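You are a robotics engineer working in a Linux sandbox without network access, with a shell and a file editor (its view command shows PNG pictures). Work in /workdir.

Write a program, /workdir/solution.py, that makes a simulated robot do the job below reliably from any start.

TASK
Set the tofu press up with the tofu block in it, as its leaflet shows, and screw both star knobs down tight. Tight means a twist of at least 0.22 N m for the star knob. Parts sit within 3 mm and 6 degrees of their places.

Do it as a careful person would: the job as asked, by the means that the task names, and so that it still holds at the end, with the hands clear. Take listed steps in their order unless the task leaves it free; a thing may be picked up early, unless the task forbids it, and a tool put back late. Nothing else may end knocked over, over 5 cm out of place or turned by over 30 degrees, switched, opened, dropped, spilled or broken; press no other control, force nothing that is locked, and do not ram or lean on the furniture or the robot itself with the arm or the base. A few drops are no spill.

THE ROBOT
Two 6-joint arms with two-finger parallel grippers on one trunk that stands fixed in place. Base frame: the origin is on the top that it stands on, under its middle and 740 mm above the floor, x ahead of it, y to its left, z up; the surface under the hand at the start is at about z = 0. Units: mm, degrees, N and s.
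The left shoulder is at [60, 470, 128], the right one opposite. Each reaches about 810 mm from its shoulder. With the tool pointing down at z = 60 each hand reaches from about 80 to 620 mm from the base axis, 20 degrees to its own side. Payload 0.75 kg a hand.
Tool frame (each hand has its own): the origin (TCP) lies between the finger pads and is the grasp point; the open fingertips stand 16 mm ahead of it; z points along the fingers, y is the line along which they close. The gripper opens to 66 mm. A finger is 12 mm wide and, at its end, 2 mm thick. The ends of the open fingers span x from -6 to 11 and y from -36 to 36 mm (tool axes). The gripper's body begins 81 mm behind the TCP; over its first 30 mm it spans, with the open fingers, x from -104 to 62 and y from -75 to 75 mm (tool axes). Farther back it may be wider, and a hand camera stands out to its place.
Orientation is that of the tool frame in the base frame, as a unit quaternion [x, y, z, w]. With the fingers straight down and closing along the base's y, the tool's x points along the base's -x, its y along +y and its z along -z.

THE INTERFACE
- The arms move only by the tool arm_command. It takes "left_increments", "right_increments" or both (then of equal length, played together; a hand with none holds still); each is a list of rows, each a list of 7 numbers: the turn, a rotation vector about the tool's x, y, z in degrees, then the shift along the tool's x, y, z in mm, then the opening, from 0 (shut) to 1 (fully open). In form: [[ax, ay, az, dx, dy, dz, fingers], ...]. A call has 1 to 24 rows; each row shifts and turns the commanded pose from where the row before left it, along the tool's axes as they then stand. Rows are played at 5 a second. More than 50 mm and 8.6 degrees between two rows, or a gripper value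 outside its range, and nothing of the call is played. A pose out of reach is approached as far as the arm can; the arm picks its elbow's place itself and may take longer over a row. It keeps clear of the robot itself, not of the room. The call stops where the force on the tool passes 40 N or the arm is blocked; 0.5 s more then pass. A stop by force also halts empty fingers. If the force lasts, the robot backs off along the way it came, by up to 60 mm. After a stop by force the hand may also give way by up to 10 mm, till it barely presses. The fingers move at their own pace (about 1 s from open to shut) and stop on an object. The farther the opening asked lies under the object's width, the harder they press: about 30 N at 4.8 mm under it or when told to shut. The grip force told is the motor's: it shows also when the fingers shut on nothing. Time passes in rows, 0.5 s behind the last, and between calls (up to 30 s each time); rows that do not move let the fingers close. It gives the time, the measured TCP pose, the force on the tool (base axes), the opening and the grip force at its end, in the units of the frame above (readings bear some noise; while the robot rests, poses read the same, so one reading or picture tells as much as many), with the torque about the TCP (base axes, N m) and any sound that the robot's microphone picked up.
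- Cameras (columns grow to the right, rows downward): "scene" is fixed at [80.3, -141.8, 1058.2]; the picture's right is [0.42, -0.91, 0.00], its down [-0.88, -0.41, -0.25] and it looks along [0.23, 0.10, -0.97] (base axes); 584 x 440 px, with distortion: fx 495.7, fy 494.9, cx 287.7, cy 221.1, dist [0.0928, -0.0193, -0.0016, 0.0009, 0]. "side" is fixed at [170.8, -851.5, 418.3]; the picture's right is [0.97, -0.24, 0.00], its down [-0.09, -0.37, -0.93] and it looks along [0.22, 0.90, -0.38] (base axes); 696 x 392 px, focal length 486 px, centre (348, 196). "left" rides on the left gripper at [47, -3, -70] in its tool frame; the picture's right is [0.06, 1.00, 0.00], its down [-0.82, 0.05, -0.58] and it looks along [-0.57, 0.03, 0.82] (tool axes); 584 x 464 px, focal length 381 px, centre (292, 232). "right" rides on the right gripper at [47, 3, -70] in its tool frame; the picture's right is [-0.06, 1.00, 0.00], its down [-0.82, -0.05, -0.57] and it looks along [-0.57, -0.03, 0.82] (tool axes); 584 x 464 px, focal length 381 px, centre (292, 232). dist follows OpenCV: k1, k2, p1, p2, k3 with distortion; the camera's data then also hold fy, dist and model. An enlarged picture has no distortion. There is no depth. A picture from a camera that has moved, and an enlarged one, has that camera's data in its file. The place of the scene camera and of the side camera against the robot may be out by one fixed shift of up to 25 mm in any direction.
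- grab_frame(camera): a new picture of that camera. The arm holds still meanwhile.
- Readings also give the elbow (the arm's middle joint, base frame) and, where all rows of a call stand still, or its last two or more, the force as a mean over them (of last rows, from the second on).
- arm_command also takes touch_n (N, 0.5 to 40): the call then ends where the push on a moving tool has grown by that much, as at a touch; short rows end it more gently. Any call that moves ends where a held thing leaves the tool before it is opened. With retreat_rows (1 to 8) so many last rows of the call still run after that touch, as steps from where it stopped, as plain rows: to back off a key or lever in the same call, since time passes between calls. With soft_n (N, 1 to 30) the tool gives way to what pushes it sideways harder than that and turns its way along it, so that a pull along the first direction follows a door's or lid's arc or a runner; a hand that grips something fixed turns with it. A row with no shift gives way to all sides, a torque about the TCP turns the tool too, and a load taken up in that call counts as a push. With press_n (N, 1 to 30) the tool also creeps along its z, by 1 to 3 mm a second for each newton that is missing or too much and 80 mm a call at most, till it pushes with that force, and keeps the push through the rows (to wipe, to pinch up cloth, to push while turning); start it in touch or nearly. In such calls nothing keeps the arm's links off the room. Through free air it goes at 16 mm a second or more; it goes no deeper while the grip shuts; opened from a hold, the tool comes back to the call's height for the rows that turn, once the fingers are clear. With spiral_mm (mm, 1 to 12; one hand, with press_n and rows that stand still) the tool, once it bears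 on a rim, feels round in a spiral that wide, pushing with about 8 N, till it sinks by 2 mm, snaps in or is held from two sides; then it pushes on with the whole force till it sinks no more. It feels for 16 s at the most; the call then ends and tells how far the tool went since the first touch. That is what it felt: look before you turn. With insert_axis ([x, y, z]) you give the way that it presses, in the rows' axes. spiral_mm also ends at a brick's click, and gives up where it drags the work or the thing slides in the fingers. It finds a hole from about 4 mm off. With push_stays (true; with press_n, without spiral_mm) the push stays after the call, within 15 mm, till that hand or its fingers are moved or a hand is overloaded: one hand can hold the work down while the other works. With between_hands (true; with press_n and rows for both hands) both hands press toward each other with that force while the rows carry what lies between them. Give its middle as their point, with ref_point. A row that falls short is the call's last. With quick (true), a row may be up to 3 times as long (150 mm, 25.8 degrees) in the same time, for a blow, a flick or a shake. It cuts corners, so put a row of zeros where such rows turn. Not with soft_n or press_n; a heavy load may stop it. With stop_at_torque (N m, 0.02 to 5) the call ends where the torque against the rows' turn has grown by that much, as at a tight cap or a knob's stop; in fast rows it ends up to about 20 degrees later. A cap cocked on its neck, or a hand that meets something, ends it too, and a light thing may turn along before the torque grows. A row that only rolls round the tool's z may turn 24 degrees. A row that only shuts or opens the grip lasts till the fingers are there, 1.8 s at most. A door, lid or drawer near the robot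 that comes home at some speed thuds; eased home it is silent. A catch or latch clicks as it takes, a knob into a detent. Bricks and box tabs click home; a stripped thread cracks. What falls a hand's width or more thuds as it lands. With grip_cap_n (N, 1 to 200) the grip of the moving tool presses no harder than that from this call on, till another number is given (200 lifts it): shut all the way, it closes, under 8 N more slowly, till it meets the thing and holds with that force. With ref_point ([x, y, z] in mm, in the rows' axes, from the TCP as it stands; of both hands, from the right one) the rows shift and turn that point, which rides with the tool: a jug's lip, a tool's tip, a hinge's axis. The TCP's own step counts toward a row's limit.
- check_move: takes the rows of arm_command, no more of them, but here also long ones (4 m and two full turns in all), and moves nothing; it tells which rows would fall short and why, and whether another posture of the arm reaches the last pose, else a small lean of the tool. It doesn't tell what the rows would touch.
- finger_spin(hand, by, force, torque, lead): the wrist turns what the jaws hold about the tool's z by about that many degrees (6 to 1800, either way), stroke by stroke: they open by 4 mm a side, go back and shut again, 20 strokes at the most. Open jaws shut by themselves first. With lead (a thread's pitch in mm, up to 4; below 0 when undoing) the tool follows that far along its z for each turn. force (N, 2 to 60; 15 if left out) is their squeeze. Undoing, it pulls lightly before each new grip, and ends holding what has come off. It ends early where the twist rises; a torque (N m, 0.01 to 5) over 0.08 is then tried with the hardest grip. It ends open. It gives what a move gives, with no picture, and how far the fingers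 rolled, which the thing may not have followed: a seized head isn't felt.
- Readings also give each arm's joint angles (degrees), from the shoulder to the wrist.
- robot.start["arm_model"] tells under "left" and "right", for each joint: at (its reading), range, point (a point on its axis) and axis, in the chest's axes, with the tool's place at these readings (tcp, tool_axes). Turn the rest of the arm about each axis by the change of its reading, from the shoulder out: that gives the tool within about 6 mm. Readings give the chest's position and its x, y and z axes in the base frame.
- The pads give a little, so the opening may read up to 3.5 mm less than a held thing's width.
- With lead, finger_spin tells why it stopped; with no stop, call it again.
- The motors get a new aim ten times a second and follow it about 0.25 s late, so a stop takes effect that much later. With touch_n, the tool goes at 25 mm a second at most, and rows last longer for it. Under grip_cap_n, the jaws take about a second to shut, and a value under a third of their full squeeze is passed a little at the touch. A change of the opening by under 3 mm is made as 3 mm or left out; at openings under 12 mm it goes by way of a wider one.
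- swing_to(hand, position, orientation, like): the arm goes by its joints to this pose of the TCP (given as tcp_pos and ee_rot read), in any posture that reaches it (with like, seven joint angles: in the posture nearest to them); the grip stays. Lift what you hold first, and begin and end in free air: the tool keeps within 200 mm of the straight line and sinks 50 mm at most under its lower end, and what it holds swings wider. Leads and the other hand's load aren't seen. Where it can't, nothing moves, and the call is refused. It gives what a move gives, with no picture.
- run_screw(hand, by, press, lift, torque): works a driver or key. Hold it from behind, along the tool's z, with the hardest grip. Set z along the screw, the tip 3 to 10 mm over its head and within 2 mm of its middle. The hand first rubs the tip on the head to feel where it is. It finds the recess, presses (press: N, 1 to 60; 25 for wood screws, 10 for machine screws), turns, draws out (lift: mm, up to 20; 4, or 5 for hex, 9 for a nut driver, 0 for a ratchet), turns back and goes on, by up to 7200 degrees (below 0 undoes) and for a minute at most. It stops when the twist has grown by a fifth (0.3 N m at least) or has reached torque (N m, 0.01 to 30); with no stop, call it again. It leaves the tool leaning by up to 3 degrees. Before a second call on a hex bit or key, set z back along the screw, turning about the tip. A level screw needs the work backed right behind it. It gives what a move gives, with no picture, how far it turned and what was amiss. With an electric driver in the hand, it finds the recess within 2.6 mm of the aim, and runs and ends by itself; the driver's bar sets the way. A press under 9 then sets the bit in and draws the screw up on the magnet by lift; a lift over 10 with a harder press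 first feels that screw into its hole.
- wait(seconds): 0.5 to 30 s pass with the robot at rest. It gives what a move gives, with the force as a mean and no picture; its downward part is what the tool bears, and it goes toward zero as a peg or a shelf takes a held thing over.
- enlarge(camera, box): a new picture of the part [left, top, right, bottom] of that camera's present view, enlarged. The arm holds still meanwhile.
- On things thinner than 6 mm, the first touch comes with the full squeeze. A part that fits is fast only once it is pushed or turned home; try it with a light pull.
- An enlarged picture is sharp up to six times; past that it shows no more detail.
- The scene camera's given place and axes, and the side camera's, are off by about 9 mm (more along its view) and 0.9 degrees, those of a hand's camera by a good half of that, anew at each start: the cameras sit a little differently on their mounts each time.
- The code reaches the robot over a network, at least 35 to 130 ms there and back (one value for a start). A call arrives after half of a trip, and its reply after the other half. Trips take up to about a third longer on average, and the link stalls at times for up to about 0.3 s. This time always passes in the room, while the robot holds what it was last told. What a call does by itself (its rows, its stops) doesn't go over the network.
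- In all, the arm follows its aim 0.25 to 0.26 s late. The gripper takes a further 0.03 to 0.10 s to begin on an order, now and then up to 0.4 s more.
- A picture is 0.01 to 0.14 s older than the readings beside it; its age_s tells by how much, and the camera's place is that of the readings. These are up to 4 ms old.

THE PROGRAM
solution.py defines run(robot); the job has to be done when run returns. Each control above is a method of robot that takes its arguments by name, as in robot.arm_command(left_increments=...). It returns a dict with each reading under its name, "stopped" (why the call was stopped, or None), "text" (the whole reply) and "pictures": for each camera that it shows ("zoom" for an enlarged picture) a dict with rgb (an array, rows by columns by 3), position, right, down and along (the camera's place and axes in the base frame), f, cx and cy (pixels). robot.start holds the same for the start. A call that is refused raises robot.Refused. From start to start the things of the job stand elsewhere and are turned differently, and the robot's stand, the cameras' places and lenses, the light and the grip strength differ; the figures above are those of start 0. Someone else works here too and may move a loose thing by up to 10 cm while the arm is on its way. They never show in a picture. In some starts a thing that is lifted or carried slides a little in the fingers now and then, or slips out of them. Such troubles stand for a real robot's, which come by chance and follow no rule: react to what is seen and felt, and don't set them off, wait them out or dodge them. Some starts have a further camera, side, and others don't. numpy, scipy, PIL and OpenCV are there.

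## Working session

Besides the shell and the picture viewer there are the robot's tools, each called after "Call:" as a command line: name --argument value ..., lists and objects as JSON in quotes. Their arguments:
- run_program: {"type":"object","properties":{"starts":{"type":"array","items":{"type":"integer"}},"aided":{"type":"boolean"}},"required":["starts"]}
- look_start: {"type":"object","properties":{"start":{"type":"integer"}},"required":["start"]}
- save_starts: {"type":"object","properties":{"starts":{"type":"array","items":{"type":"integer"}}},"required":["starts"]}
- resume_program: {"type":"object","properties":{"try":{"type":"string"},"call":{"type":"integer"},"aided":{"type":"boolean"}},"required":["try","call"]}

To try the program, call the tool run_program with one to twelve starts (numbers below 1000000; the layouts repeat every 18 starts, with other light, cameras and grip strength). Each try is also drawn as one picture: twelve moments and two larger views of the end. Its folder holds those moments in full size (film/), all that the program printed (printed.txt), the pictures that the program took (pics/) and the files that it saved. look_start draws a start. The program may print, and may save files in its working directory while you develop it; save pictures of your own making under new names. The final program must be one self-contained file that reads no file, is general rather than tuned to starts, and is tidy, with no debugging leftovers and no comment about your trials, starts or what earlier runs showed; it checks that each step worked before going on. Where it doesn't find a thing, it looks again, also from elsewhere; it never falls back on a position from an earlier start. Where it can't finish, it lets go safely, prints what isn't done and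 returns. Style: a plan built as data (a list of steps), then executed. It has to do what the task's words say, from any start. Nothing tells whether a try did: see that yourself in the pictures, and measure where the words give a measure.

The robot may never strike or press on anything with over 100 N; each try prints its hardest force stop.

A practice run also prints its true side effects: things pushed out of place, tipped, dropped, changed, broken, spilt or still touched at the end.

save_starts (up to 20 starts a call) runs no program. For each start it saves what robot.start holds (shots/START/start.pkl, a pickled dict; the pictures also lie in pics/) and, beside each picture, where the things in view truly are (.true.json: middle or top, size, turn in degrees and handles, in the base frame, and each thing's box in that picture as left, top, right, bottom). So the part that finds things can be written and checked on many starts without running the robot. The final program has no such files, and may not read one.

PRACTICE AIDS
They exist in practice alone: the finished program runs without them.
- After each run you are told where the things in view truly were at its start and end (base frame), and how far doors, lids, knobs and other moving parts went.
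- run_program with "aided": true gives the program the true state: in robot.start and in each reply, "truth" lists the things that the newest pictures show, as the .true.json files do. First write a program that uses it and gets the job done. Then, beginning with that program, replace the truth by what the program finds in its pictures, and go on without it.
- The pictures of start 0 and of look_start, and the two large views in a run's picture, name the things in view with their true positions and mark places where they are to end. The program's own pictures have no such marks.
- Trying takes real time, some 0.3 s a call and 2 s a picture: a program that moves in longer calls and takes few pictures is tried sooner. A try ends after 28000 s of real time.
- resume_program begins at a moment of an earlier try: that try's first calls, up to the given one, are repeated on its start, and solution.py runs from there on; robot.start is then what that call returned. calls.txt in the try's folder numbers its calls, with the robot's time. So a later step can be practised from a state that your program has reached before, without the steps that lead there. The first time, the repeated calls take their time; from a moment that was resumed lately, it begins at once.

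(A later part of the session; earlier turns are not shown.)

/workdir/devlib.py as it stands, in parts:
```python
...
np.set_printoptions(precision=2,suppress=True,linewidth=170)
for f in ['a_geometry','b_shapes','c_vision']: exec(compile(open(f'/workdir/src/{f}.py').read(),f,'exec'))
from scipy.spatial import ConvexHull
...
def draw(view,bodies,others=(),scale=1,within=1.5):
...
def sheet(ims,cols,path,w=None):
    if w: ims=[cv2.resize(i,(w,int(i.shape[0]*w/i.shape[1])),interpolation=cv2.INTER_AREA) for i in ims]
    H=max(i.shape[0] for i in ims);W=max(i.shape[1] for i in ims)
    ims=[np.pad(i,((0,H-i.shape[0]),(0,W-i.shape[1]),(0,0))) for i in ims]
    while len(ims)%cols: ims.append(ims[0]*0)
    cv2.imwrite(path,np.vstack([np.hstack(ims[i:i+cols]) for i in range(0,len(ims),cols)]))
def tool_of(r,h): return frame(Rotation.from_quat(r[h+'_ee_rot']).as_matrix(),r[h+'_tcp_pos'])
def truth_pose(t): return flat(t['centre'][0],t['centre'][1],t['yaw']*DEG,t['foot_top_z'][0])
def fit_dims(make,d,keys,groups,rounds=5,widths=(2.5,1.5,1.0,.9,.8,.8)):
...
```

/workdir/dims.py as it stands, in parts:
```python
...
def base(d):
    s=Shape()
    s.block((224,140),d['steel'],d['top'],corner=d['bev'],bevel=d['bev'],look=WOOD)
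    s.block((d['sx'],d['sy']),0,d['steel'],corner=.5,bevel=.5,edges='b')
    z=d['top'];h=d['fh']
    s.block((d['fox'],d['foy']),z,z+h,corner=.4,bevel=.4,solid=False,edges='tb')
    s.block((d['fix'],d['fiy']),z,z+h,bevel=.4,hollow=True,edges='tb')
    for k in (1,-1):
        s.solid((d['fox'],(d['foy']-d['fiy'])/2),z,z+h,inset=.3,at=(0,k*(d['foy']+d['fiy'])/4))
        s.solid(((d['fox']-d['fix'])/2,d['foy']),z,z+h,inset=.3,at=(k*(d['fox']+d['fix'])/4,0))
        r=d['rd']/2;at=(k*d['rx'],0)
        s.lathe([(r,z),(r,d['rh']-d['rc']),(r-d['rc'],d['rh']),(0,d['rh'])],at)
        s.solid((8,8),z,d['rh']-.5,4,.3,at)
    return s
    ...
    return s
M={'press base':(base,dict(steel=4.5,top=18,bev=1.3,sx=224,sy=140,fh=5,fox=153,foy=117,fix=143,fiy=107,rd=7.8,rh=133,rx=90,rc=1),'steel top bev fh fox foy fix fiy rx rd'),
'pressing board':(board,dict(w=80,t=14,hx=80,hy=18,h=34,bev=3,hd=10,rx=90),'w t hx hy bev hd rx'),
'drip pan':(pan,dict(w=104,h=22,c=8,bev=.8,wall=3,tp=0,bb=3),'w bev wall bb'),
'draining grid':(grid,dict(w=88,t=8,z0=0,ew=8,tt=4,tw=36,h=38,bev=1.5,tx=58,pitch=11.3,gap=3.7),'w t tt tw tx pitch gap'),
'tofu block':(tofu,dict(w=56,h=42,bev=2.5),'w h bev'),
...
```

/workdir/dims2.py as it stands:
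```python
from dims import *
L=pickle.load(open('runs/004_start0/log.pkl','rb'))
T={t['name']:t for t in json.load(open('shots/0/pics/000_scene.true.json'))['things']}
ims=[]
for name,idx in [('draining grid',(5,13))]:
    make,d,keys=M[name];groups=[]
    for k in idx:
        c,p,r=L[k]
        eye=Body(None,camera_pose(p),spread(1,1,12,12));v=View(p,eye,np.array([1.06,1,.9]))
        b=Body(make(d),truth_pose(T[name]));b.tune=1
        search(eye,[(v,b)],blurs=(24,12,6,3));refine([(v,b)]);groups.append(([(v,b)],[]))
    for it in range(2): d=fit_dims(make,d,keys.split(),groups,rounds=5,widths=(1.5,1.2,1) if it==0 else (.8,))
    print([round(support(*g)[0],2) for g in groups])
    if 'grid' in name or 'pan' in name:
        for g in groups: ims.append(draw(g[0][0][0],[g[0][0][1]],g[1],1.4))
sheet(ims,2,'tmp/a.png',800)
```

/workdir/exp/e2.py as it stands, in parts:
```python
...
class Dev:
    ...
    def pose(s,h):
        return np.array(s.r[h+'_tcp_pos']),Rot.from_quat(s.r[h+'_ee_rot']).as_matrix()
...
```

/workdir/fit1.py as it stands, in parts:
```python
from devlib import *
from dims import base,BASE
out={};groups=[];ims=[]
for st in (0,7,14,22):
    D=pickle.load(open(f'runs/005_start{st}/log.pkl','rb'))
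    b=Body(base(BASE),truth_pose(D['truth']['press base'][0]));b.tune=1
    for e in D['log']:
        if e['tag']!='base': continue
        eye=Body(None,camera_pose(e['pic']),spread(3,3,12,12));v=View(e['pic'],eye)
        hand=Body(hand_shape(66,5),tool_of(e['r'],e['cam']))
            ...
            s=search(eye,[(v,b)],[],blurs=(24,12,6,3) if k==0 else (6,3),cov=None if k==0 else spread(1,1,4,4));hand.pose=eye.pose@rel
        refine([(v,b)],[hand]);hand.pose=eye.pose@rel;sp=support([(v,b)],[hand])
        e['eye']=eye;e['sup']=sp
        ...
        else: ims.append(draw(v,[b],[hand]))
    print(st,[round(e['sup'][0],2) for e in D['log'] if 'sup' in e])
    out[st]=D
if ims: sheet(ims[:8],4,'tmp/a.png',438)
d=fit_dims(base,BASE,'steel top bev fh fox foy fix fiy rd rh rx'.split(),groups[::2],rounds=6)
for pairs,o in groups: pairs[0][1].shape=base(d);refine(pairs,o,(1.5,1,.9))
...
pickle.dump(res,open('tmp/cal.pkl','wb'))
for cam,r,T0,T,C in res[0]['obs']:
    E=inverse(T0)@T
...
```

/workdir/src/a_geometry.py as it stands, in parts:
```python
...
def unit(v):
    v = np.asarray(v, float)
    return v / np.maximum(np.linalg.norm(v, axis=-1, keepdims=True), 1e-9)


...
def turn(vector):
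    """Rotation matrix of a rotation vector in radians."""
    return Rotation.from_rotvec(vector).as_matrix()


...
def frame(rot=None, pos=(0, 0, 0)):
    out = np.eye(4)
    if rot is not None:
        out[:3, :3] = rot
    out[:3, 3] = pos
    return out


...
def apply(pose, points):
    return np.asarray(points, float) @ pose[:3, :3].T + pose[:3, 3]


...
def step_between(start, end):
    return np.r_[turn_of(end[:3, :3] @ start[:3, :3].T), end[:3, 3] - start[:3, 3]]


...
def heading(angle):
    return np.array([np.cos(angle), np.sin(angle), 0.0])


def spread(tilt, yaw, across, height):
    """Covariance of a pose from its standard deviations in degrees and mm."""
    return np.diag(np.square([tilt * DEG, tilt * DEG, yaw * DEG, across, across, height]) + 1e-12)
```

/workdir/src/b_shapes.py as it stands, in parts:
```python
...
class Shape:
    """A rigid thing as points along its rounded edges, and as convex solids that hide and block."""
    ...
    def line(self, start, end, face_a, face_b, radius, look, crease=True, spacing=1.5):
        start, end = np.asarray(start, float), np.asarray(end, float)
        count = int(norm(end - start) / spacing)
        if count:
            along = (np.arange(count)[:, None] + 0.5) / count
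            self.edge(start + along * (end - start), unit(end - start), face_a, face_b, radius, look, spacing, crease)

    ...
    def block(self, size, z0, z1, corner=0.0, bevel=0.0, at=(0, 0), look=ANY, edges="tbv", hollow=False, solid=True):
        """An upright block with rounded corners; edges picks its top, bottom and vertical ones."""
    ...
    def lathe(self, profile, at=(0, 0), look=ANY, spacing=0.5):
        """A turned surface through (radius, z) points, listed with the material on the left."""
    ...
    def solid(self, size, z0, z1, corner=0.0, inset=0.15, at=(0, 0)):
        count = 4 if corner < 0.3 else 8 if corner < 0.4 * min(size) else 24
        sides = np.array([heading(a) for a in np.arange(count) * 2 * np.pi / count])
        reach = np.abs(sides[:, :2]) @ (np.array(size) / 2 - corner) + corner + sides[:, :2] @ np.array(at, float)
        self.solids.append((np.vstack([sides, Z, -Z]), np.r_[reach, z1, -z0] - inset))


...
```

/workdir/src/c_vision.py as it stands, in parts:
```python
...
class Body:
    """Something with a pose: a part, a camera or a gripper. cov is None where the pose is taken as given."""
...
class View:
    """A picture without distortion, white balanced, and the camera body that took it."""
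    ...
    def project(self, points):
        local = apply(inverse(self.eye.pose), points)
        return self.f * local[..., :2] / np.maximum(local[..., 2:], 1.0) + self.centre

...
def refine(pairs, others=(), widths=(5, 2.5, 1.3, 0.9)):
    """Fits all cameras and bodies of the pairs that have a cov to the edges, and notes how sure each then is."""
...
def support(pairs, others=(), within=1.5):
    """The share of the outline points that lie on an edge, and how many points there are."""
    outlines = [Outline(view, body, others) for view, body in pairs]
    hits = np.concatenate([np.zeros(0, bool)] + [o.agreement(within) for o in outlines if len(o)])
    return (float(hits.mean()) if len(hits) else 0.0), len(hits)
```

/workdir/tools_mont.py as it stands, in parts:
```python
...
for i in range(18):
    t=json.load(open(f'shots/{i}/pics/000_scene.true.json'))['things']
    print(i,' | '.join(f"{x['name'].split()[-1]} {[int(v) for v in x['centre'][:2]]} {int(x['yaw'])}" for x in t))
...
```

View /workdir/tmp/a.png

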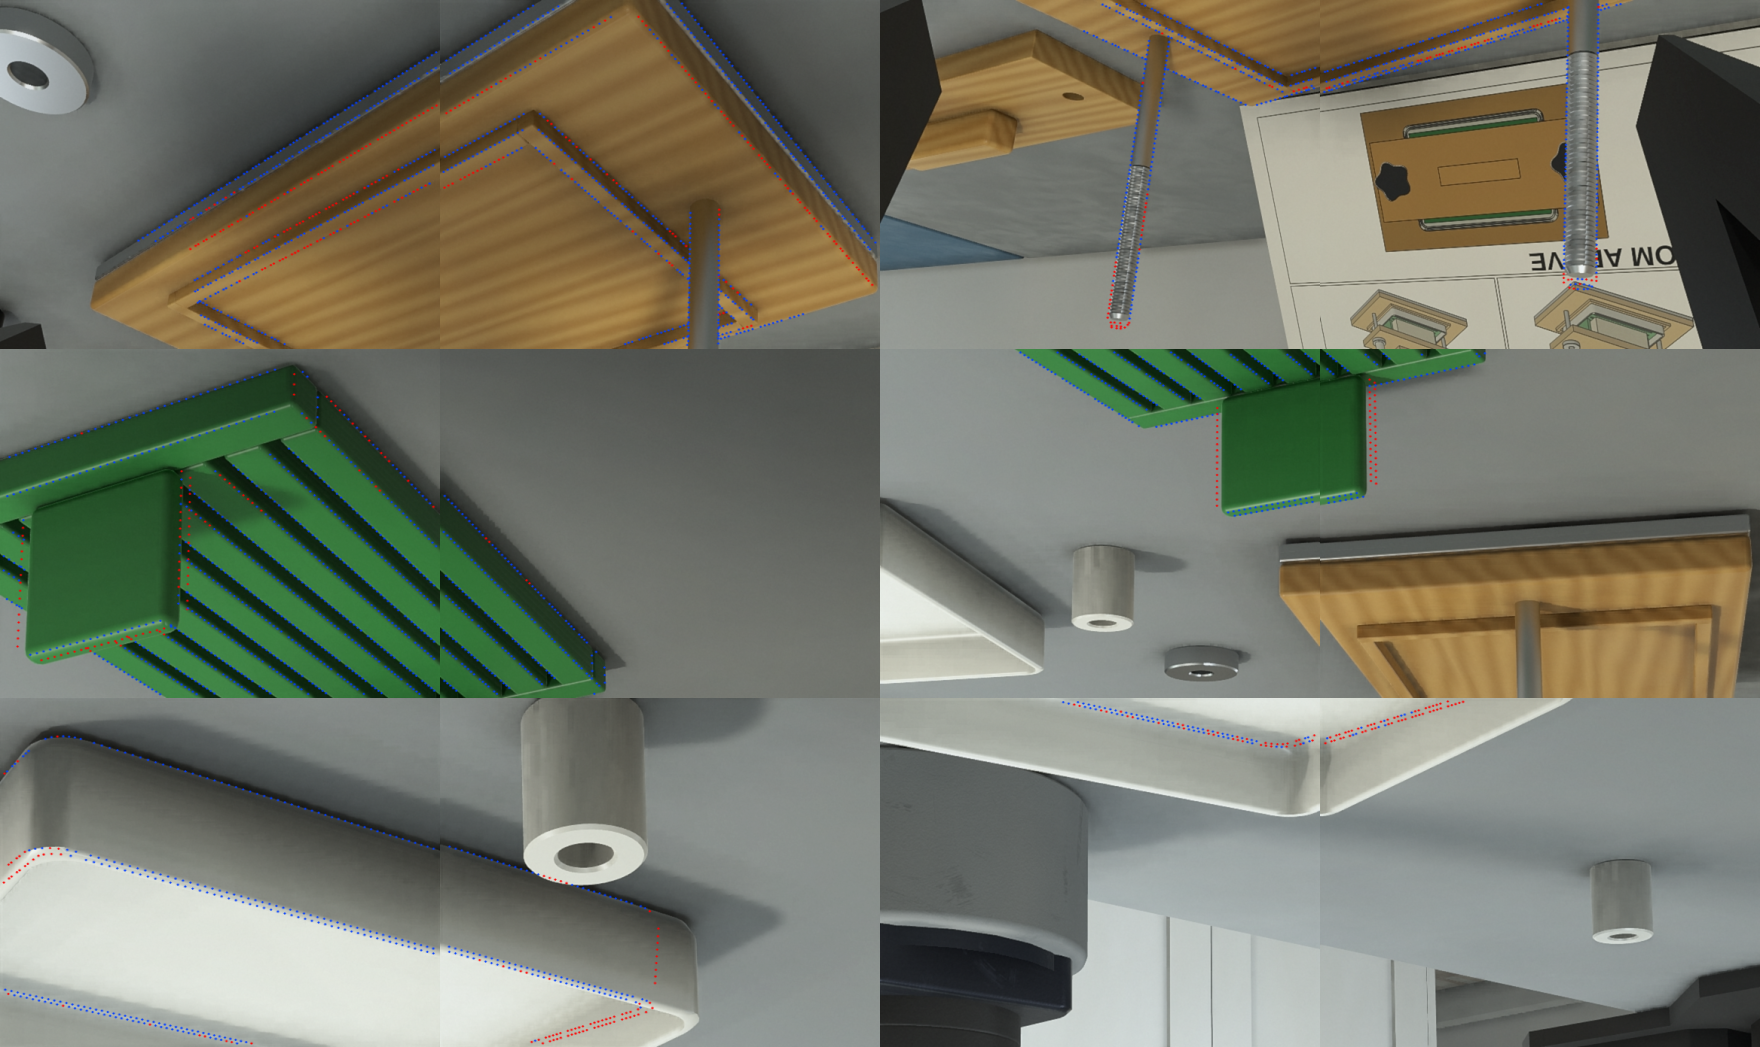

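```bash
cd /workdir; python3 - <<'E'
import json
print({(t['name'],tuple(t['size']),tuple(t['foot_top_z'])) for i in range(18) for t in json.load(open(f'shots/{i}/pics/000_scene.true.json'))['things'] if 'size' in t})
s=open('dims.py').read()
s=s.replace("tw=36,h=38,bev=1.5,tx=58,pitch=11.3,gap=3.7","tw=32,h=38,bev=1.5,tx=57.5,pitch=11.45,gap=3.4")
s=s.replace("steel=4.5,top=18,bev=1.3,","steel=6,top=20,bev=1.5,").replace("'steel top bev fh fox foy fix fiy rx rd'","'steel rh bev fh fox foy fix fiy rx rd rc sx sy'")
s=s.replace("s.block((d['sx'],d['sy']),0,d['steel']","s.block((d['sx'],d['sy']),0,d['steel']")
open('dims.py','w').write(s)
s=open('dims2.py').read()
s=s.replace("[('draining grid',(5,13))]","[('press base',(2,3,11)),('draining grid',(5,13))]")
open('dims2.py','w').write(s)
E
python3 dims2.py; python3 dims.py base grid
```

```text
{('drip pan', (140.0, 104.0, 22.0), (0.0, 22.0)), ('steel collar', (30.0, 29.0, 8.0), (0.0, 8.0)), ('draining grid', (128.0, 88.0, 38.0), (0.0, 38.0)), ('tofu press leaflet', (420.0, 193.0, 265.0), (0.0, 265.0)), ('star knob', (38.0, 37.0, 21.0), (0.0, 21.0)), ('press base', (224.0, 140.0, 133.0), (0.0, 133.0)), ('tofu block', (98.0, 56.0, 42.0), (4.0, 46.0)), ('spacer sleeve', (20.0, 19.0, 24.0), (0.0, 24.0)), ('tofu dish', (125.0, 115.0, 9.0), (0.0, 9.0)), ('pressing board', (216.0, 80.0, 34.0), (0.0, 34.0))}
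{'steel': 7.67, 'rh': 132.65, 'bev': 1.62, 'fh': 5.03, 'fox': 153.06, 'foy': 117.08, 'fix': 143.51, 'fiy': 107.21, 'rx': 90.21, 'rd': 7.75, 'rc': 1.07, 'sx': 224.0, 'sy': 136.19} rms 0.56 sd [0.12 0.19 0.15 0.04 0.14 0.11 0.14 0.11 0.09 0.03 0.15 2.24 0.17]
{'steel': 7.79, 'rh': 132.88, 'bev': 1.49, 'fh': 5.03, 'fox': 153.13, 'foy': 117.36, 'fix': 143.55, 'fiy': 107.34, 'rx': 90.23, 'rd': 7.81, 'rc': 1.16, 'sx': 224.0, 'sy': 136.39} rms 0.44 sd [0.13 0.19 0.15 0.04 0.14 0.11 0.14 0.11 0.09 0.03 0.15 2.24 0.18]
[0.92, 0.91, 0.94]
{'w': 88.23, 't': 7.9, 'tt': 4.26, 'tw': 31.93, 'tx': 56.59, 'pitch': 11.48, 'gap': 3.57} rms 0.48 sd [0.1  0.05 0.12 0.13 0.06 0.01 0.03]
{'w': 88.35, 't': 7.9, 'tt': 4.37, 'tw': 31.9, 'tx': 56.61, 'pitch': 11.49, 'gap': 3.57} rms 0.41 sd [0.11 0.05 0.13 0.14 0.06 0.01 0.03]
[0.94, 0.99]
0.75 0.82 0.86 0.86 press base
{'steel': 7.62, 'rh': 131.94, 'bev': 2.14, 'fh': 4.96, 'fox': 153.1, 'foy': 116.94, 'fix': 142.97, 'fiy': 106.72, 'rx': 90.0, 'rd': 7.76, 'rc': 0.78, 'sx': 221.52, 'sy': 137.09} rms 0.65 sd [0.05 0.06 0.07 0.02 0.05 0.04 0.05 0.05 0.02 0.01 0.06 0.07 0.06]
[0.82, 0.74, 0.84, 0.9]
0.95 0.98 0.95 0.95 0.95 0.97 0.85 0.95 0.95 draining grid
{'w': 87.78, 't': 8.08, 'tt': 4.56, 'tw': 31.68, 'tx': 56.62, 'pitch': 11.43, 'gap': 3.39} rms 0.57 sd [0.02 0.01 0.02 0.02 0.01 0.   0.01]
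[0.95, 0.95, 0.96, 0.96, 0.89, 0.98, 0.65, 0.97, 0.88]
```

```bash
cd /workdir; cat > src/d_parts.py <<'E'
# ---------------------------------------------------------------- the parts of the press (mm)

BASE_TOP, ROD_AT, ROD_TOP = 20.0, 90.0, 132.5


def base_shape():
    shape = Shape()
    shape.block((224, 140), 7.8, BASE_TOP, corner=2, bevel=2, look=WOOD)
    shape.block((221.5, 137), 0, 7.8, corner=0.5, bevel=0.5, edges="b")
    shape.block((153, 117), BASE_TOP, BASE_TOP + 5, corner=0.4, bevel=0.4, edges="tb", solid=False)
    shape.block((143, 107), BASE_TOP, BASE_TOP + 5, bevel=0.4, edges="tb", hollow=True)
    for side in (1, -1):
        shape.solid((153, 5), BASE_TOP, BASE_TOP + 5, inset=0.3, at=(0, side * 56))
        shape.solid((5, 117), BASE_TOP, BASE_TOP + 5, inset=0.3, at=(side * 74, 0))
        at = (side * ROD_AT, 0)
        shape.lathe([(3.9, BASE_TOP), (3.9, ROD_TOP - 0.9), (3.0, ROD_TOP), (0, ROD_TOP)], at)
        shape.solid((8, 8), BASE_TOP, ROD_TOP - 0.5, 4, 0.3, at)
    return shape


def pan_shape():
    shape = Shape()
    shape.block((140, 104), 0, 22, corner=8, bevel=0.8, look=BRIGHT, edges="t", solid=False)
    shape.block((140, 104), 0, 22, corner=8, bevel=4, look=BRIGHT, edges="bv", solid=False)
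    shape.block((134, 98), 0, 22, corner=5, bevel=0.8, edges="t", hollow=True)
    shape.solid((140, 104), 0, 3, 8, 1.4)
    for side in (1, -1):
        shape.solid((128, 3), 2, 22, inset=0.5, at=(0, side * 50.5))
        shape.solid((3, 92), 2, 22, inset=0.5, at=(side * 68.5, 0))
    return shape


def grid_shape():
    shape = Shape()
    shape.block((128, 88), 0, 8, corner=0.8, bevel=0.8, look=GREEN)
    for side in (1, -1):
        shape.block((4.5, 32), 7, 38, corner=1.5, bevel=1.5, at=(side * 56.6, 0), look=GREEN, edges="tv")
        for gap in range(-3, 4):
            y = gap * 11.44 + side * 2.5
            shape.line((-53, y, 7.2), (53, y, 7.2), Z, -side * Y, 0.8, ANY)
            shape.rows[-70:, 14] *= 0.3
    return shape


def tofu_shape():
    shape = Shape()
    shape.block((98, 56), 0, 42, corner=2.4, bevel=2.4, look=BRIGHT)
    return shape


def board_shape():
    shape = Shape()
    shape.block((216, 80), 0, 14, look=WOOD)
    shape.block((80, 18), 13, 34, corner=2.5, bevel=2.5, edges="tv")
    for side in (1, -1):
        shape.lathe([(9, 14), (5, 14), (5, 0)], (side * ROD_AT, 0))
    return shape


def ring_shape(diameter, height):
    shape, outer = Shape(), diameter / 2
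    shape.lathe([(4.5, 0), (outer - 0.6, 0), (outer, 0.6), (outer, height - 0.6), (outer - 0.6, height),
                 (5.1, height), (4.5, height - 0.6), (4.5, 0)])
    shape.solid((diameter, diameter), 0, height - 0.4, outer, 0.3)
    return shape


def knob_shape():
    shape, angles = Shape(), np.arange(240) * np.pi / 120
    outline = np.array([(17.85 + 2.15 * np.cos(5 * a)) * heading(a) for a in angles])
    normals = np.cross(unit(np.roll(outline, -1, 0) - np.roll(outline, 1, 0)), Z)
    shape.rim(outline, normals, 21.4, 1, 1.8, DARK, 0.5)
    shape.rim(outline, normals, 12, -1, 1.8, DARK, 0.5)
    shape.lathe([(0, 0), (9.85, 0), (9.85, 12)], look=DARK)
    shape.solid((31, 31), 12, 21.4, 15.5, 0.7)
    shape.solid((19.7, 19.7), 0, 12, 9.85, 0.3)
    for lobe in range(5):
        shape.solid((12, 12), 12, 21.4, 6, 0.7, 14 * heading(lobe * 72 * DEG)[:2])
    return shape


E
sed -i "s/'a_geometry','b_shapes','c_vision'\]/'a_geometry','b_shapes','c_vision','d_parts']/" devlib.py
python3 - <<'E'
s=open('fit1.py').read()
s=s.replace("from dims import base,BASE\n","").replace("base(BASE)","base_shape()")
i=s.index("d=fit_dims");j=s.index("res={")
s=s[:i]+s[j:]
s=s[:s.index("for cam,r,T0")]
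s=s.replace("spread(3,3,12,12))","spread(4,4,15,15))").replace("sp=support([(v,b)],[hand])","refine([(v,b)],[hand],(1.5,1,.8));sp=support([(v,b)],[hand])").replace("print(st,[round(e['sup'][0],2) for e in D['log'] if 'sup' in e])","print(st,np.percentile([e['sup'][0] for e in D['log'] if 'sup' in e],[0,25,50]))")
open('fit1.py','w').write(s)
E
python3 fit1.py
cat > cal.py <<'E'
from devlib import *
res=pickle.load(open('tmp/cal.pkl','rb'))
JI=[0,1,3,4,5,6]
def axes(m,q):
    T=frame(pos=(0,0,128.));out=[]
    for j in JI:
        a=np.array(m['axis'][j]);p=np.array(m['point'][j])
        out.append((T[:3,:3]@a,apply(T,p)))
        R=turn(unit(a)*(q[j]-m['at'][j])*DEG);T=T@frame(R,p-R@p)
    return out,T@frame(np.array(m['tool_axes']).T,m['tcp'])
def feats(m,r,h,T0):
    ax,tool=axes(m,r[h+'_joint angles'])
    J=np.array([np.r_[a,np.cross(a,T0[:3,3]-p)] for a,p in ax]).T
    W=ax[4][1];E=ax[2][1];S=ax[1][1]
    ms=[(.8,(S+E)/2,1),(.35,E*.75+W*.25,2),(.45,E*.2+W*.8,3),(.85,W+tool[:3,2]*90-tool[:3,0]*15,5)]
    tau=np.array([sum(a@np.cross((c-p)/1000,-Z*9.81*mm) for mm,c,k in ms if k>=j) for j,(a,p) in enumerate(ax)])
    return J,tau,tool
for variant in ['off','off+mount','off+mount+sag','off+mount+sag+bl','off+mount+sag+mv']:
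  for st,R in res.items():
    for h in ('left','right'):
        A=[];b=[];Ws=[];qprev=None
        for cam,r,T0,T,C in R['obs']:
            if cam!=h: continue
            J,tau,tool=feats(R['model'][h],r,h,T0)
            q=np.array(r[h+'_joint angles'])[JI];mv=np.sign(q-qprev) if qprev is not None else q*0;qprev=q
            cols=[J*DEG];sd=[3]*6
            cols.append(np.vstack([np.zeros((3,3)),np.eye(3)]));sd+=[.5,.5,3]
            if 'mount' in variant: cols.append(np.block([[tool[:3,:3]*DEG,np.zeros((3,3))],[np.zeros((3,3)),tool[:3,:3]]]));sd+=[1,1,1,4,4,4]
            if 'sag' in variant: cols.append((J*tau*DEG)[:,1:]);sd+=[1,1,3,3,3]
            if 'bl' in variant: cols.append((J*np.tanh(tau/.02)*DEG)[:,3:]);sd+=[1]*3
            if 'mv' in variant: cols.append(J*mv*DEG);sd+=[1]*6
            A.append(np.hstack(cols));b.append(step_between(T0,T));Ws.append(np.linalg.inv(C*.3+np.diag([.002]*3+[.3]*3)**2))
        N=sum(a.T@w@a for a,w in zip(A,Ws))+np.diag(1/np.square(sd));x=np.linalg.solve(N,sum(a.T@w@y for a,w,y in zip(A,Ws,b)))
        e=np.array([y-a@x for a,y in zip(A,b)])
        # error at the aimed point
        if st in(0,14) or 'bl' in variant: print(variant,st,h,'rot',np.sqrt((e[:,:3]**2).mean(0))/DEG,'pos',np.sqrt((e[:,3:]**2).mean(0)),x if 'sag+' in variant else '')
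E
python3 cal.py
```

```text
0 [0.8  0.88 0.91]
7 [0.85 0.91 0.93]
14 [0.78 0.84 0.87]
22 [0.82 0.88 0.92]
off 0 left rot [0.41 0.51 0.25] pos [1.29 2.34 4.51] 
off 0 right rot [0.29 0.32 0.15] pos [1.36 2.31 2.08] 
off 14 left rot [0.4  0.5  0.17] pos [1.92 2.12 3.71] 
off 14 right rot [0.37 0.98 0.33] pos [4.46 2.49 5.41] 
off+mount 0 left rot [0.34 0.44 0.18] pos [1.41 1.49 4.46] 
off+mount 0 right rot [0.22 0.23 0.11] pos [0.58 1.05 2.24] 
off+mount 14 left rot [0.36 0.42 0.15] pos [1.59 1.75 3.77] 
off+mount 14 right rot [0.34 0.61 0.3 ] pos [1.9  1.18 4.44] 
off+mount+sag 0 left rot [0.34 0.42 0.17] pos [1.39 1.43 4.23] 
off+mount+sag 0 right rot [0.24 0.2  0.1 ] pos [0.56 1.23 1.71] 
off+mount+sag 14 left rot [0.37 0.41 0.15] pos [1.56 1.81 3.77] 
off+mount+sag 14 right rot [0.35 0.62 0.3 ] pos [1.9  1.17 4.46] 
off+mount+sag+bl 0 left rot [0.34 0.41 0.18] pos [1.38 1.41 4.22] [ 0.82 -0.07 -5.87 -2.91  0.41  0.76 -0.24  0.33  1.66 -0.25 -0.02 -0.07  2.63 -0.82  0.67  0.01  1.39  0.74 -1.32  0.04 -0.07  0.34 -0.06]
off+mount+sag+bl 0 right rot [0.25 0.2  0.1 ] pos [0.55 1.22 1.72] [ 0.54 -0.78  4.64 -0.61 -2.22 -0.92 -1.54 -0.89  3.63  0.13  0.08 -0.13  5.04  2.    0.81  0.08 -1.01  1.59  1.78 -0.01 -0.11 -0.25 -0.11]
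off+mount+sag+bl 7 left rot [0.32 0.2  0.06] pos [0.95 1.22 2.37] [-0.59 -0.57 -2.77  2.37 -0.65  0.58 -0.84  0.48 -0.05 -0.09 -0.    0.3  -7.45 -6.67  6.69  0.05  0.78  0.07 -1.01 -0.07  0.02  0.    0.06]
off+mount+sag+bl 7 right rot [0.22 0.16 0.13] pos [0.58 1.13 1.56] [ 1.22  0.59 -2.14 -3.79 -0.51  4.19  0.15  0.67  2.88 -0.3  -0.62  0.29  1.26  2.48  1.32 -0.03  0.55  0.25 -0.64 -0.13 -0.04  0.08  0.03]
off+mount+sag+bl 14 left rot [0.37 0.42 0.15] pos [1.55 1.82 3.77] [-0.37 -0.77 -1.14  1.62 -0.95 -0.61 -0.45  0.86 -3.22  0.04  0.36 -0.18  0.77  3.84 -6.58  0.03  0.33  0.17 -0.43  0.03 -0.04 -0.   -0.01]
off+mount+sag+bl 14 right rot [0.34 0.62 0.3 ] pos [1.89 1.19 4.45] [-1.6   0.59  0.02  3.16  2.3   2.71  1.03 -1.41  0.79  0.08  0.83  0.42 -7.82 -1.4   6.78 -0.03 -0.15 -0.03  0.02 -0.02 -0.04  0.35 -0.02]
off+mount+sag+bl 22 left rot [0.17 0.15 0.14] pos [0.75 0.91 1.05] [ 1.04  0.56  0.17 -3.77  0.21 -0.32  0.18 -0.1   3.84 -0.31 -0.34 -0.31 -3.69  3.62  7.43 -0.02 -0.01  0.61  0.27 -0.11  0.01  0.82  0.02]
off+mount+sag+bl 22 right rot [0.3  0.62 0.12] pos [1.85 1.28 4.79] [ -0.65   0.44  -0.42   1.39   0.37  -3.29  -0.57   0.1    2.52   0.17   0.03  -0.41   5.79   0.72 -10.51  -0.03   0.1    0.78  -0.22   0.03  -0.01   0.04  -0.09]
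off+mount+sag+mv 0 left rot [0.34 0.41 0.15] pos [1.42 1.53 3.74] [ 0.79 -0.43 -6.65 -2.8   0.61  0.63  0.11  0.12  1.21 -0.35 -0.12 -0.14  2.36 -1.01 -0.02  0.05  1.64  0.68 -1.07 -0.32  0.01 -0.17 -0.26 -0.06 -0.1  -0.09]
off+mount+sag+mv 0 right rot [0.25 0.18 0.1 ] pos [0.58 1.18 1.7 ] [ 0.55 -0.8   3.87 -0.61 -2.4  -0.86 -1.26 -0.84  2.56  0.15  0.11 -0.16  5.    2.07  0.18  0.07 -0.83  0.78  1.74 -2.15  0.01 -0.06 -0.1  -0.09 -0.06 -0.05]
off+mount+sag+mv 14 left rot [0.38 0.42 0.16] pos [1.54 1.88 3.53] [-0.4  -0.92 -2.16  1.67 -0.91 -0.62 -0.31  0.68 -2.03 -0.02  0.24 -0.16  0.9   3.82 -5.55  0.06  0.59  0.52 -0.49  1.   -0.01 -0.04 -0.16 -0.   -0.12 -0.06]
off+mount+sag+mv 14 right rot [0.36 0.6  0.31] pos [1.85 1.24 4.12] [-1.63  0.31  0.33  3.22  2.6   2.65  1.32 -1.29  1.18  0.14  0.86  0.45 -7.94 -1.09  7.2  -0.   -0.2  -0.    0.16 -0.85  0.05 -0.12 -0.02  0.07 -0.02  0.04]
```

```bash
cd /workdir; cat > cal2.py <<'E'
src=open('cal.py').read();exec(src[:src.index('for variant')])
def solve(R,h,variant,show=False):
        A=[];b=[];Ws=[];qprev=None;rows=[]
        for cam,r,T0,T,C in R['obs']:
            if cam!=h: continue
            J,tau,tool=feats(R['model'][h],r,h,T0)
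            q=np.array(r[h+'_joint angles'])[JI];mv=np.sign(q-qprev) if qprev is not None else q*0;qprev=q
            cols=[J*DEG];sd=[3]*6
            cols.append(np.vstack([np.zeros((3,3)),np.eye(3)]));sd+=[.5,.5,1]
            cols.append(np.block([[tool[:3,:3]*DEG,np.zeros((3,3))],[np.zeros((3,3)),tool[:3,:3]]]));sd+=[.5,.5,.5,5,5,5]
            if 'sag' in variant: cols.append((J*tau*DEG)[:,1:]);sd+=[1,1,3,3,3]
            if 'bl' in variant: cols.append((J*np.tanh(tau/.02)*DEG)[:,3:]);sd+=[1]*3
            if 'mv' in variant: cols.append(J*mv*DEG);sd+=[1]*6
            if 'gain' in variant: cols.append(J*(q-[50,10,80,0,80,0])/60*DEG);sd+=[1]*6
            A.append(np.hstack(cols));b.append(step_between(T0,T));Ws.append(np.linalg.inv(C*.5+np.diag([.001]*3+[.3]*3)**2));rows.append((q,tau,C,T))
        k=np.ones(len(A))
        for it in range(8):
            N=sum(a.T@w@a*c for a,w,c in zip(A,Ws,k))+np.diag(1/np.square(sd));x=np.linalg.solve(N,sum(a.T@w@y*c for a,w,y,c in zip(A,Ws,b,k)))
            e=np.array([y-a@x for a,y in zip(A,b)]);chi=np.array([v@w@v for v,w in zip(e,Ws)]);k=1/(1+chi/15)
        if show:
            for v,c,(q,tau,C,T) in zip(e,chi,rows):
                B=R['base'][:3,3];print(q,v[:3]/DEG,v[3:],'at base',v[3:]+np.cross(v[:3],B-T[:3,3]),round(c))
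        return np.median(chi),chi.mean(),x
for variant in ['','sag','sag bl','sag mv','sag gain']:
    print(variant,np.array([solve(R,h,variant)[0] for R in res.values() for h in ('left','right')]))
print(solve(res[0],'left','sag',1));print(solve(res[14],'right','sag',1))
E
python3 cal2.py
```

```text
 [17.34 15.48  4.3   3.68  5.85 13.63  9.56  9.18]
sag [15.43 11.41  3.93  3.69  5.35 12.46  9.51 10.  ]
sag bl [15.75 10.41  3.49  2.61  5.17 11.6  10.09  9.94]
sag mv [12.42  9.29  2.98  3.05  4.77 10.41  7.73  6.93]
sag gain [11.66  8.07  3.52  2.35  4.45 10.02  7.56  9.99]
[ 88.    9.6  94.2 -25.7  70.7  85.8] [0.1  0.34 0.31] [-0.72 -1.69  2.67] at base [-1.71  0.42  0.66] 9
[62.1 16.7 78.7 -8.2 73.  37.2] [ 0.01  0.   -0.03] [-0.12  0.33 -0.11] at base [-0.16  0.3  -0.12] 1
[ 41.6  12.4  65.2   5.5  92.5 -37.1] [-0.11 -0.06  0.08] [-0.13  0.26 -2.18] at base [ 0.5  -0.33 -1.74] 14
[59.1  3.2 89.9 -4.8 76.1 16.2] [ 0.35  0.81 -0.01] [ 1.34 -1.92  5.89] at base [-2.59 -0.23  2.59] 57
[ 77.2  21.2  67.9 -12.9  82.8  78.9] [ 0.26  0.29 -0.18] [ 1.47 -1.22  2.07] at base [ 0.2  -0.86  0.82] 26
[ 77.3  12.6  76.7 -12.6  87.8  65.4] [-0.2   0.27  0.08] [ 1.45 -1.44  3.5 ] at base [ 0.24 -2.03  2.44] 41
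[ 37.5  23.1  52.    0.4  97.2 -64. ] [-0.32  0.2   0.09] [ 0.25  1.24 -1.85] at base [-0.55 -0.64 -0.5 ] 9
[ 75.9  -3.   96.8 -18.9  78.1  49.8] [ 0.09  0.3  -0.25] [1.15 0.15 3.04] at base [-0.91 -0.55  1.48] 14
[64.3 21.2 59.1 -7.5 94.4 46.6] [0.27 0.71 0.06] [3.29 0.15 3.91] at base [-0.47  1.75  1.52] 30
[ 52.1 -12.  107.3  -2.5  60.   -1.5] [0.04 0.11 0.33] [ 0.38 -0.55  0.55] at base [1.14 0.55 0.07] 18
[54.5  6.  74.8  3.4 97.1  6.7] [1.14 0.64 0.25] [ 2.2  -4.34 11.16] at base [-1.    3.36  6.01] 128
[ 43.    6.1  73.8   1.8  91.1 -31. ] [-0.08  0.09 -0.  ] [-0.07  0.43 -1.04] at base [-0.63 -0.08 -0.81] 4
[ 57.7  18.4  55.9  -4.  103.9  15.1] [-0.13  0.09 -0.17] [-0.25  1.31  0.59] at base [-1.15  0.12  0.63] 10
[ 88.7  24.   70.7 -28.9  82.7  94.5] [0.18 1.4  0.36] [-2.97 -2.06 12.15] at base [-8.82  0.69  4.45] 164
[ 44.    9.3  80.1  10.9  78.6 -26.7] [-0.25 -0.15  0.04] [-0.31  0.49 -1.9 ] at base [ 0.57 -0.66 -0.91] 15
[ 32.9   0.   91.   16.7  74.8 -49.2] [-0.06 -0.17  0.08] [ 0.03 -0.73 -1.71] at base [ 1.24 -0.93 -1.31] 16
(np.float64(15.4324180872735), np.float64(34.84282806022208), array([ 0.8 , -0.01, -0.87, -2.93,  0.39,  0.79, -0.15, -0.08,  0.7 , -0.23, -0.14, -0.02,  2.94, -0.57,  0.66, -0.02,  0.18,  0.35,  0.1 , -0.67]))
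[ 28.1  26.   67.6  27.8  83.4 -92.9] [-0.49  0.08  0.24] [2.35 0.81 4.  ] at base [ 0.87 -1.69  1.89] 28
[ 71.1  12.3  76.3 -10.6  79.3  25.9] [ 0.08 -0.23  0.13] [ 0.07  0.22 -1.53] at base [ 0.87  0.9  -0.82] 14
[ 82.7   2.7  88.1 -17.1  75.1  49.3] [-0.66  0.82 -0.12] [1.63 1.64 7.63] at base [-2.14 -2.08  2.98] 50
[ 47.4 -19.4 127.8  23.6  37.5 -39.3] [0.09 0.32 0.02] [ 0.89 -0.81  1.11] at base [-0.38 -0.45  1.06] 17
[ 80.7   2.3  95.  -13.4  70.9  46.9] [-0.79  1.54 -0.96] [ 0.2   3.42 12.02] at base [-4.09 -3.61  4.32] 132
[73.9 26.1 65.8 -8.5 75.3 56.7] [0.7  1.91 0.49] [ 5.97 -1.44  7.7 ] at base [-2.06  2.5   3.76] 279
[ 57.3  24.9  63.6   5.9  86.  -24. ] [ 0.1  -0.05  0.1 ] [-0.45 -0.01 -0.67] at base [-0.5   0.48 -0.39] 8
[ 51.   23.6  60.3  11.9  93.8 -40. ] [-0.06 -0.12  0.01] [-0.68  0.1   0.18] at base [-0.14 -0.19 -0.03] 4
[ 55.4 -10.  105.4  -0.6  61.3 -17.2] [0.07 0.28 0.06] [ 1.22 -0.52  0.28] at base [-0.32 -0.12  0.24] 7
[75.4 -3.2 88.4 -9.2 78.6 29.4] [ 0.15  0.02 -0.1 ] [-0.23 -0.35 -1.16] at base [ 0.03  0.14 -0.72] 5
[ 42.6  18.2  65.2  10.3  93.5 -60.3] [-0.05 -0.15 -0.04] [-0.36 -0.28  0.62] at base [ 0.56 -0.49  0.27] 4
[62.7 29.1 57.1  7.6 91.4 10.8] [-0.14 -0.16 -0.01] [-0.76  0.75  0.32] at base [-0.06  0.11  0.28] 4
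[ 43.9   9.4  81.   16.6  83.4 -48. ] [-0.1   0.03 -0.01] [-0.21 -0.28  0.18] at base [-0.34 -0.75 -0.25] 3
[ 49.6 -17.2 114.6   8.9  55.4 -27.6] [0.15 0.33 0.06] [ 1.72 -0.46  0.05] at base [-0.05  0.31  0.38] 13
[ 81.2  24.9  52.4 -10.4  99.5  62.7] [-0.25  1.46  0.23] [ 5.69  0.87 10.59] at base [-2.53  0.35  5.19] 88
[ 60.   16.6  61.7  -3.  103.  -12.1] [ 0.1  -0.08  0.16] [ 0.92 -0.36 -1.38] at base [ 0.84  0.37 -0.96] 12
(np.float64(12.4550656223355), np.float64(41.77780781466626), array([-1.57,  0.61, -0.77,  3.02,  2.85,  3.09,  0.6 , -0.7 ,  0.25,  0.08,  0.57,  0.11, -6.53, -1.95,  7.23, -0.02,  0.01, -0.24, -0.09, -2.23]))
```

```bash
cd /workdir; cat > tmp/v.py <<'E'
import sys;sys.path.insert(0,'.')
from devlib import *
res=pickle.load(open('tmp/cal.pkl','rb'))
ims=[]
for st,idx in [(0,(10,13)),(14,(21,30))]:
    D=pickle.load(open(f'runs/005_start{st}/log.pkl','rb'));L=[e for e in D['log'] if e['tag']=='base']
    for i in idx:
        cam,r,T0,T,C=res[st]['obs'][i];v=View(L[i]['pic'],Body(None,T));b=Body(base_shape(),res[st]['base'])
        c=v.project(b.pose[:3,3]+Z*40).astype(int)*2;im=np.pad(draw(v,[b],scale=2),((400,400),(400,400),(0,0)))
        ims.append(im[c[1]+130:c[1]+670,c[0]+50:c[0]+750])
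sheet(ims,2,'tmp/a.png')
E
python3 tmp/v.py
```

```text
(no output)
```

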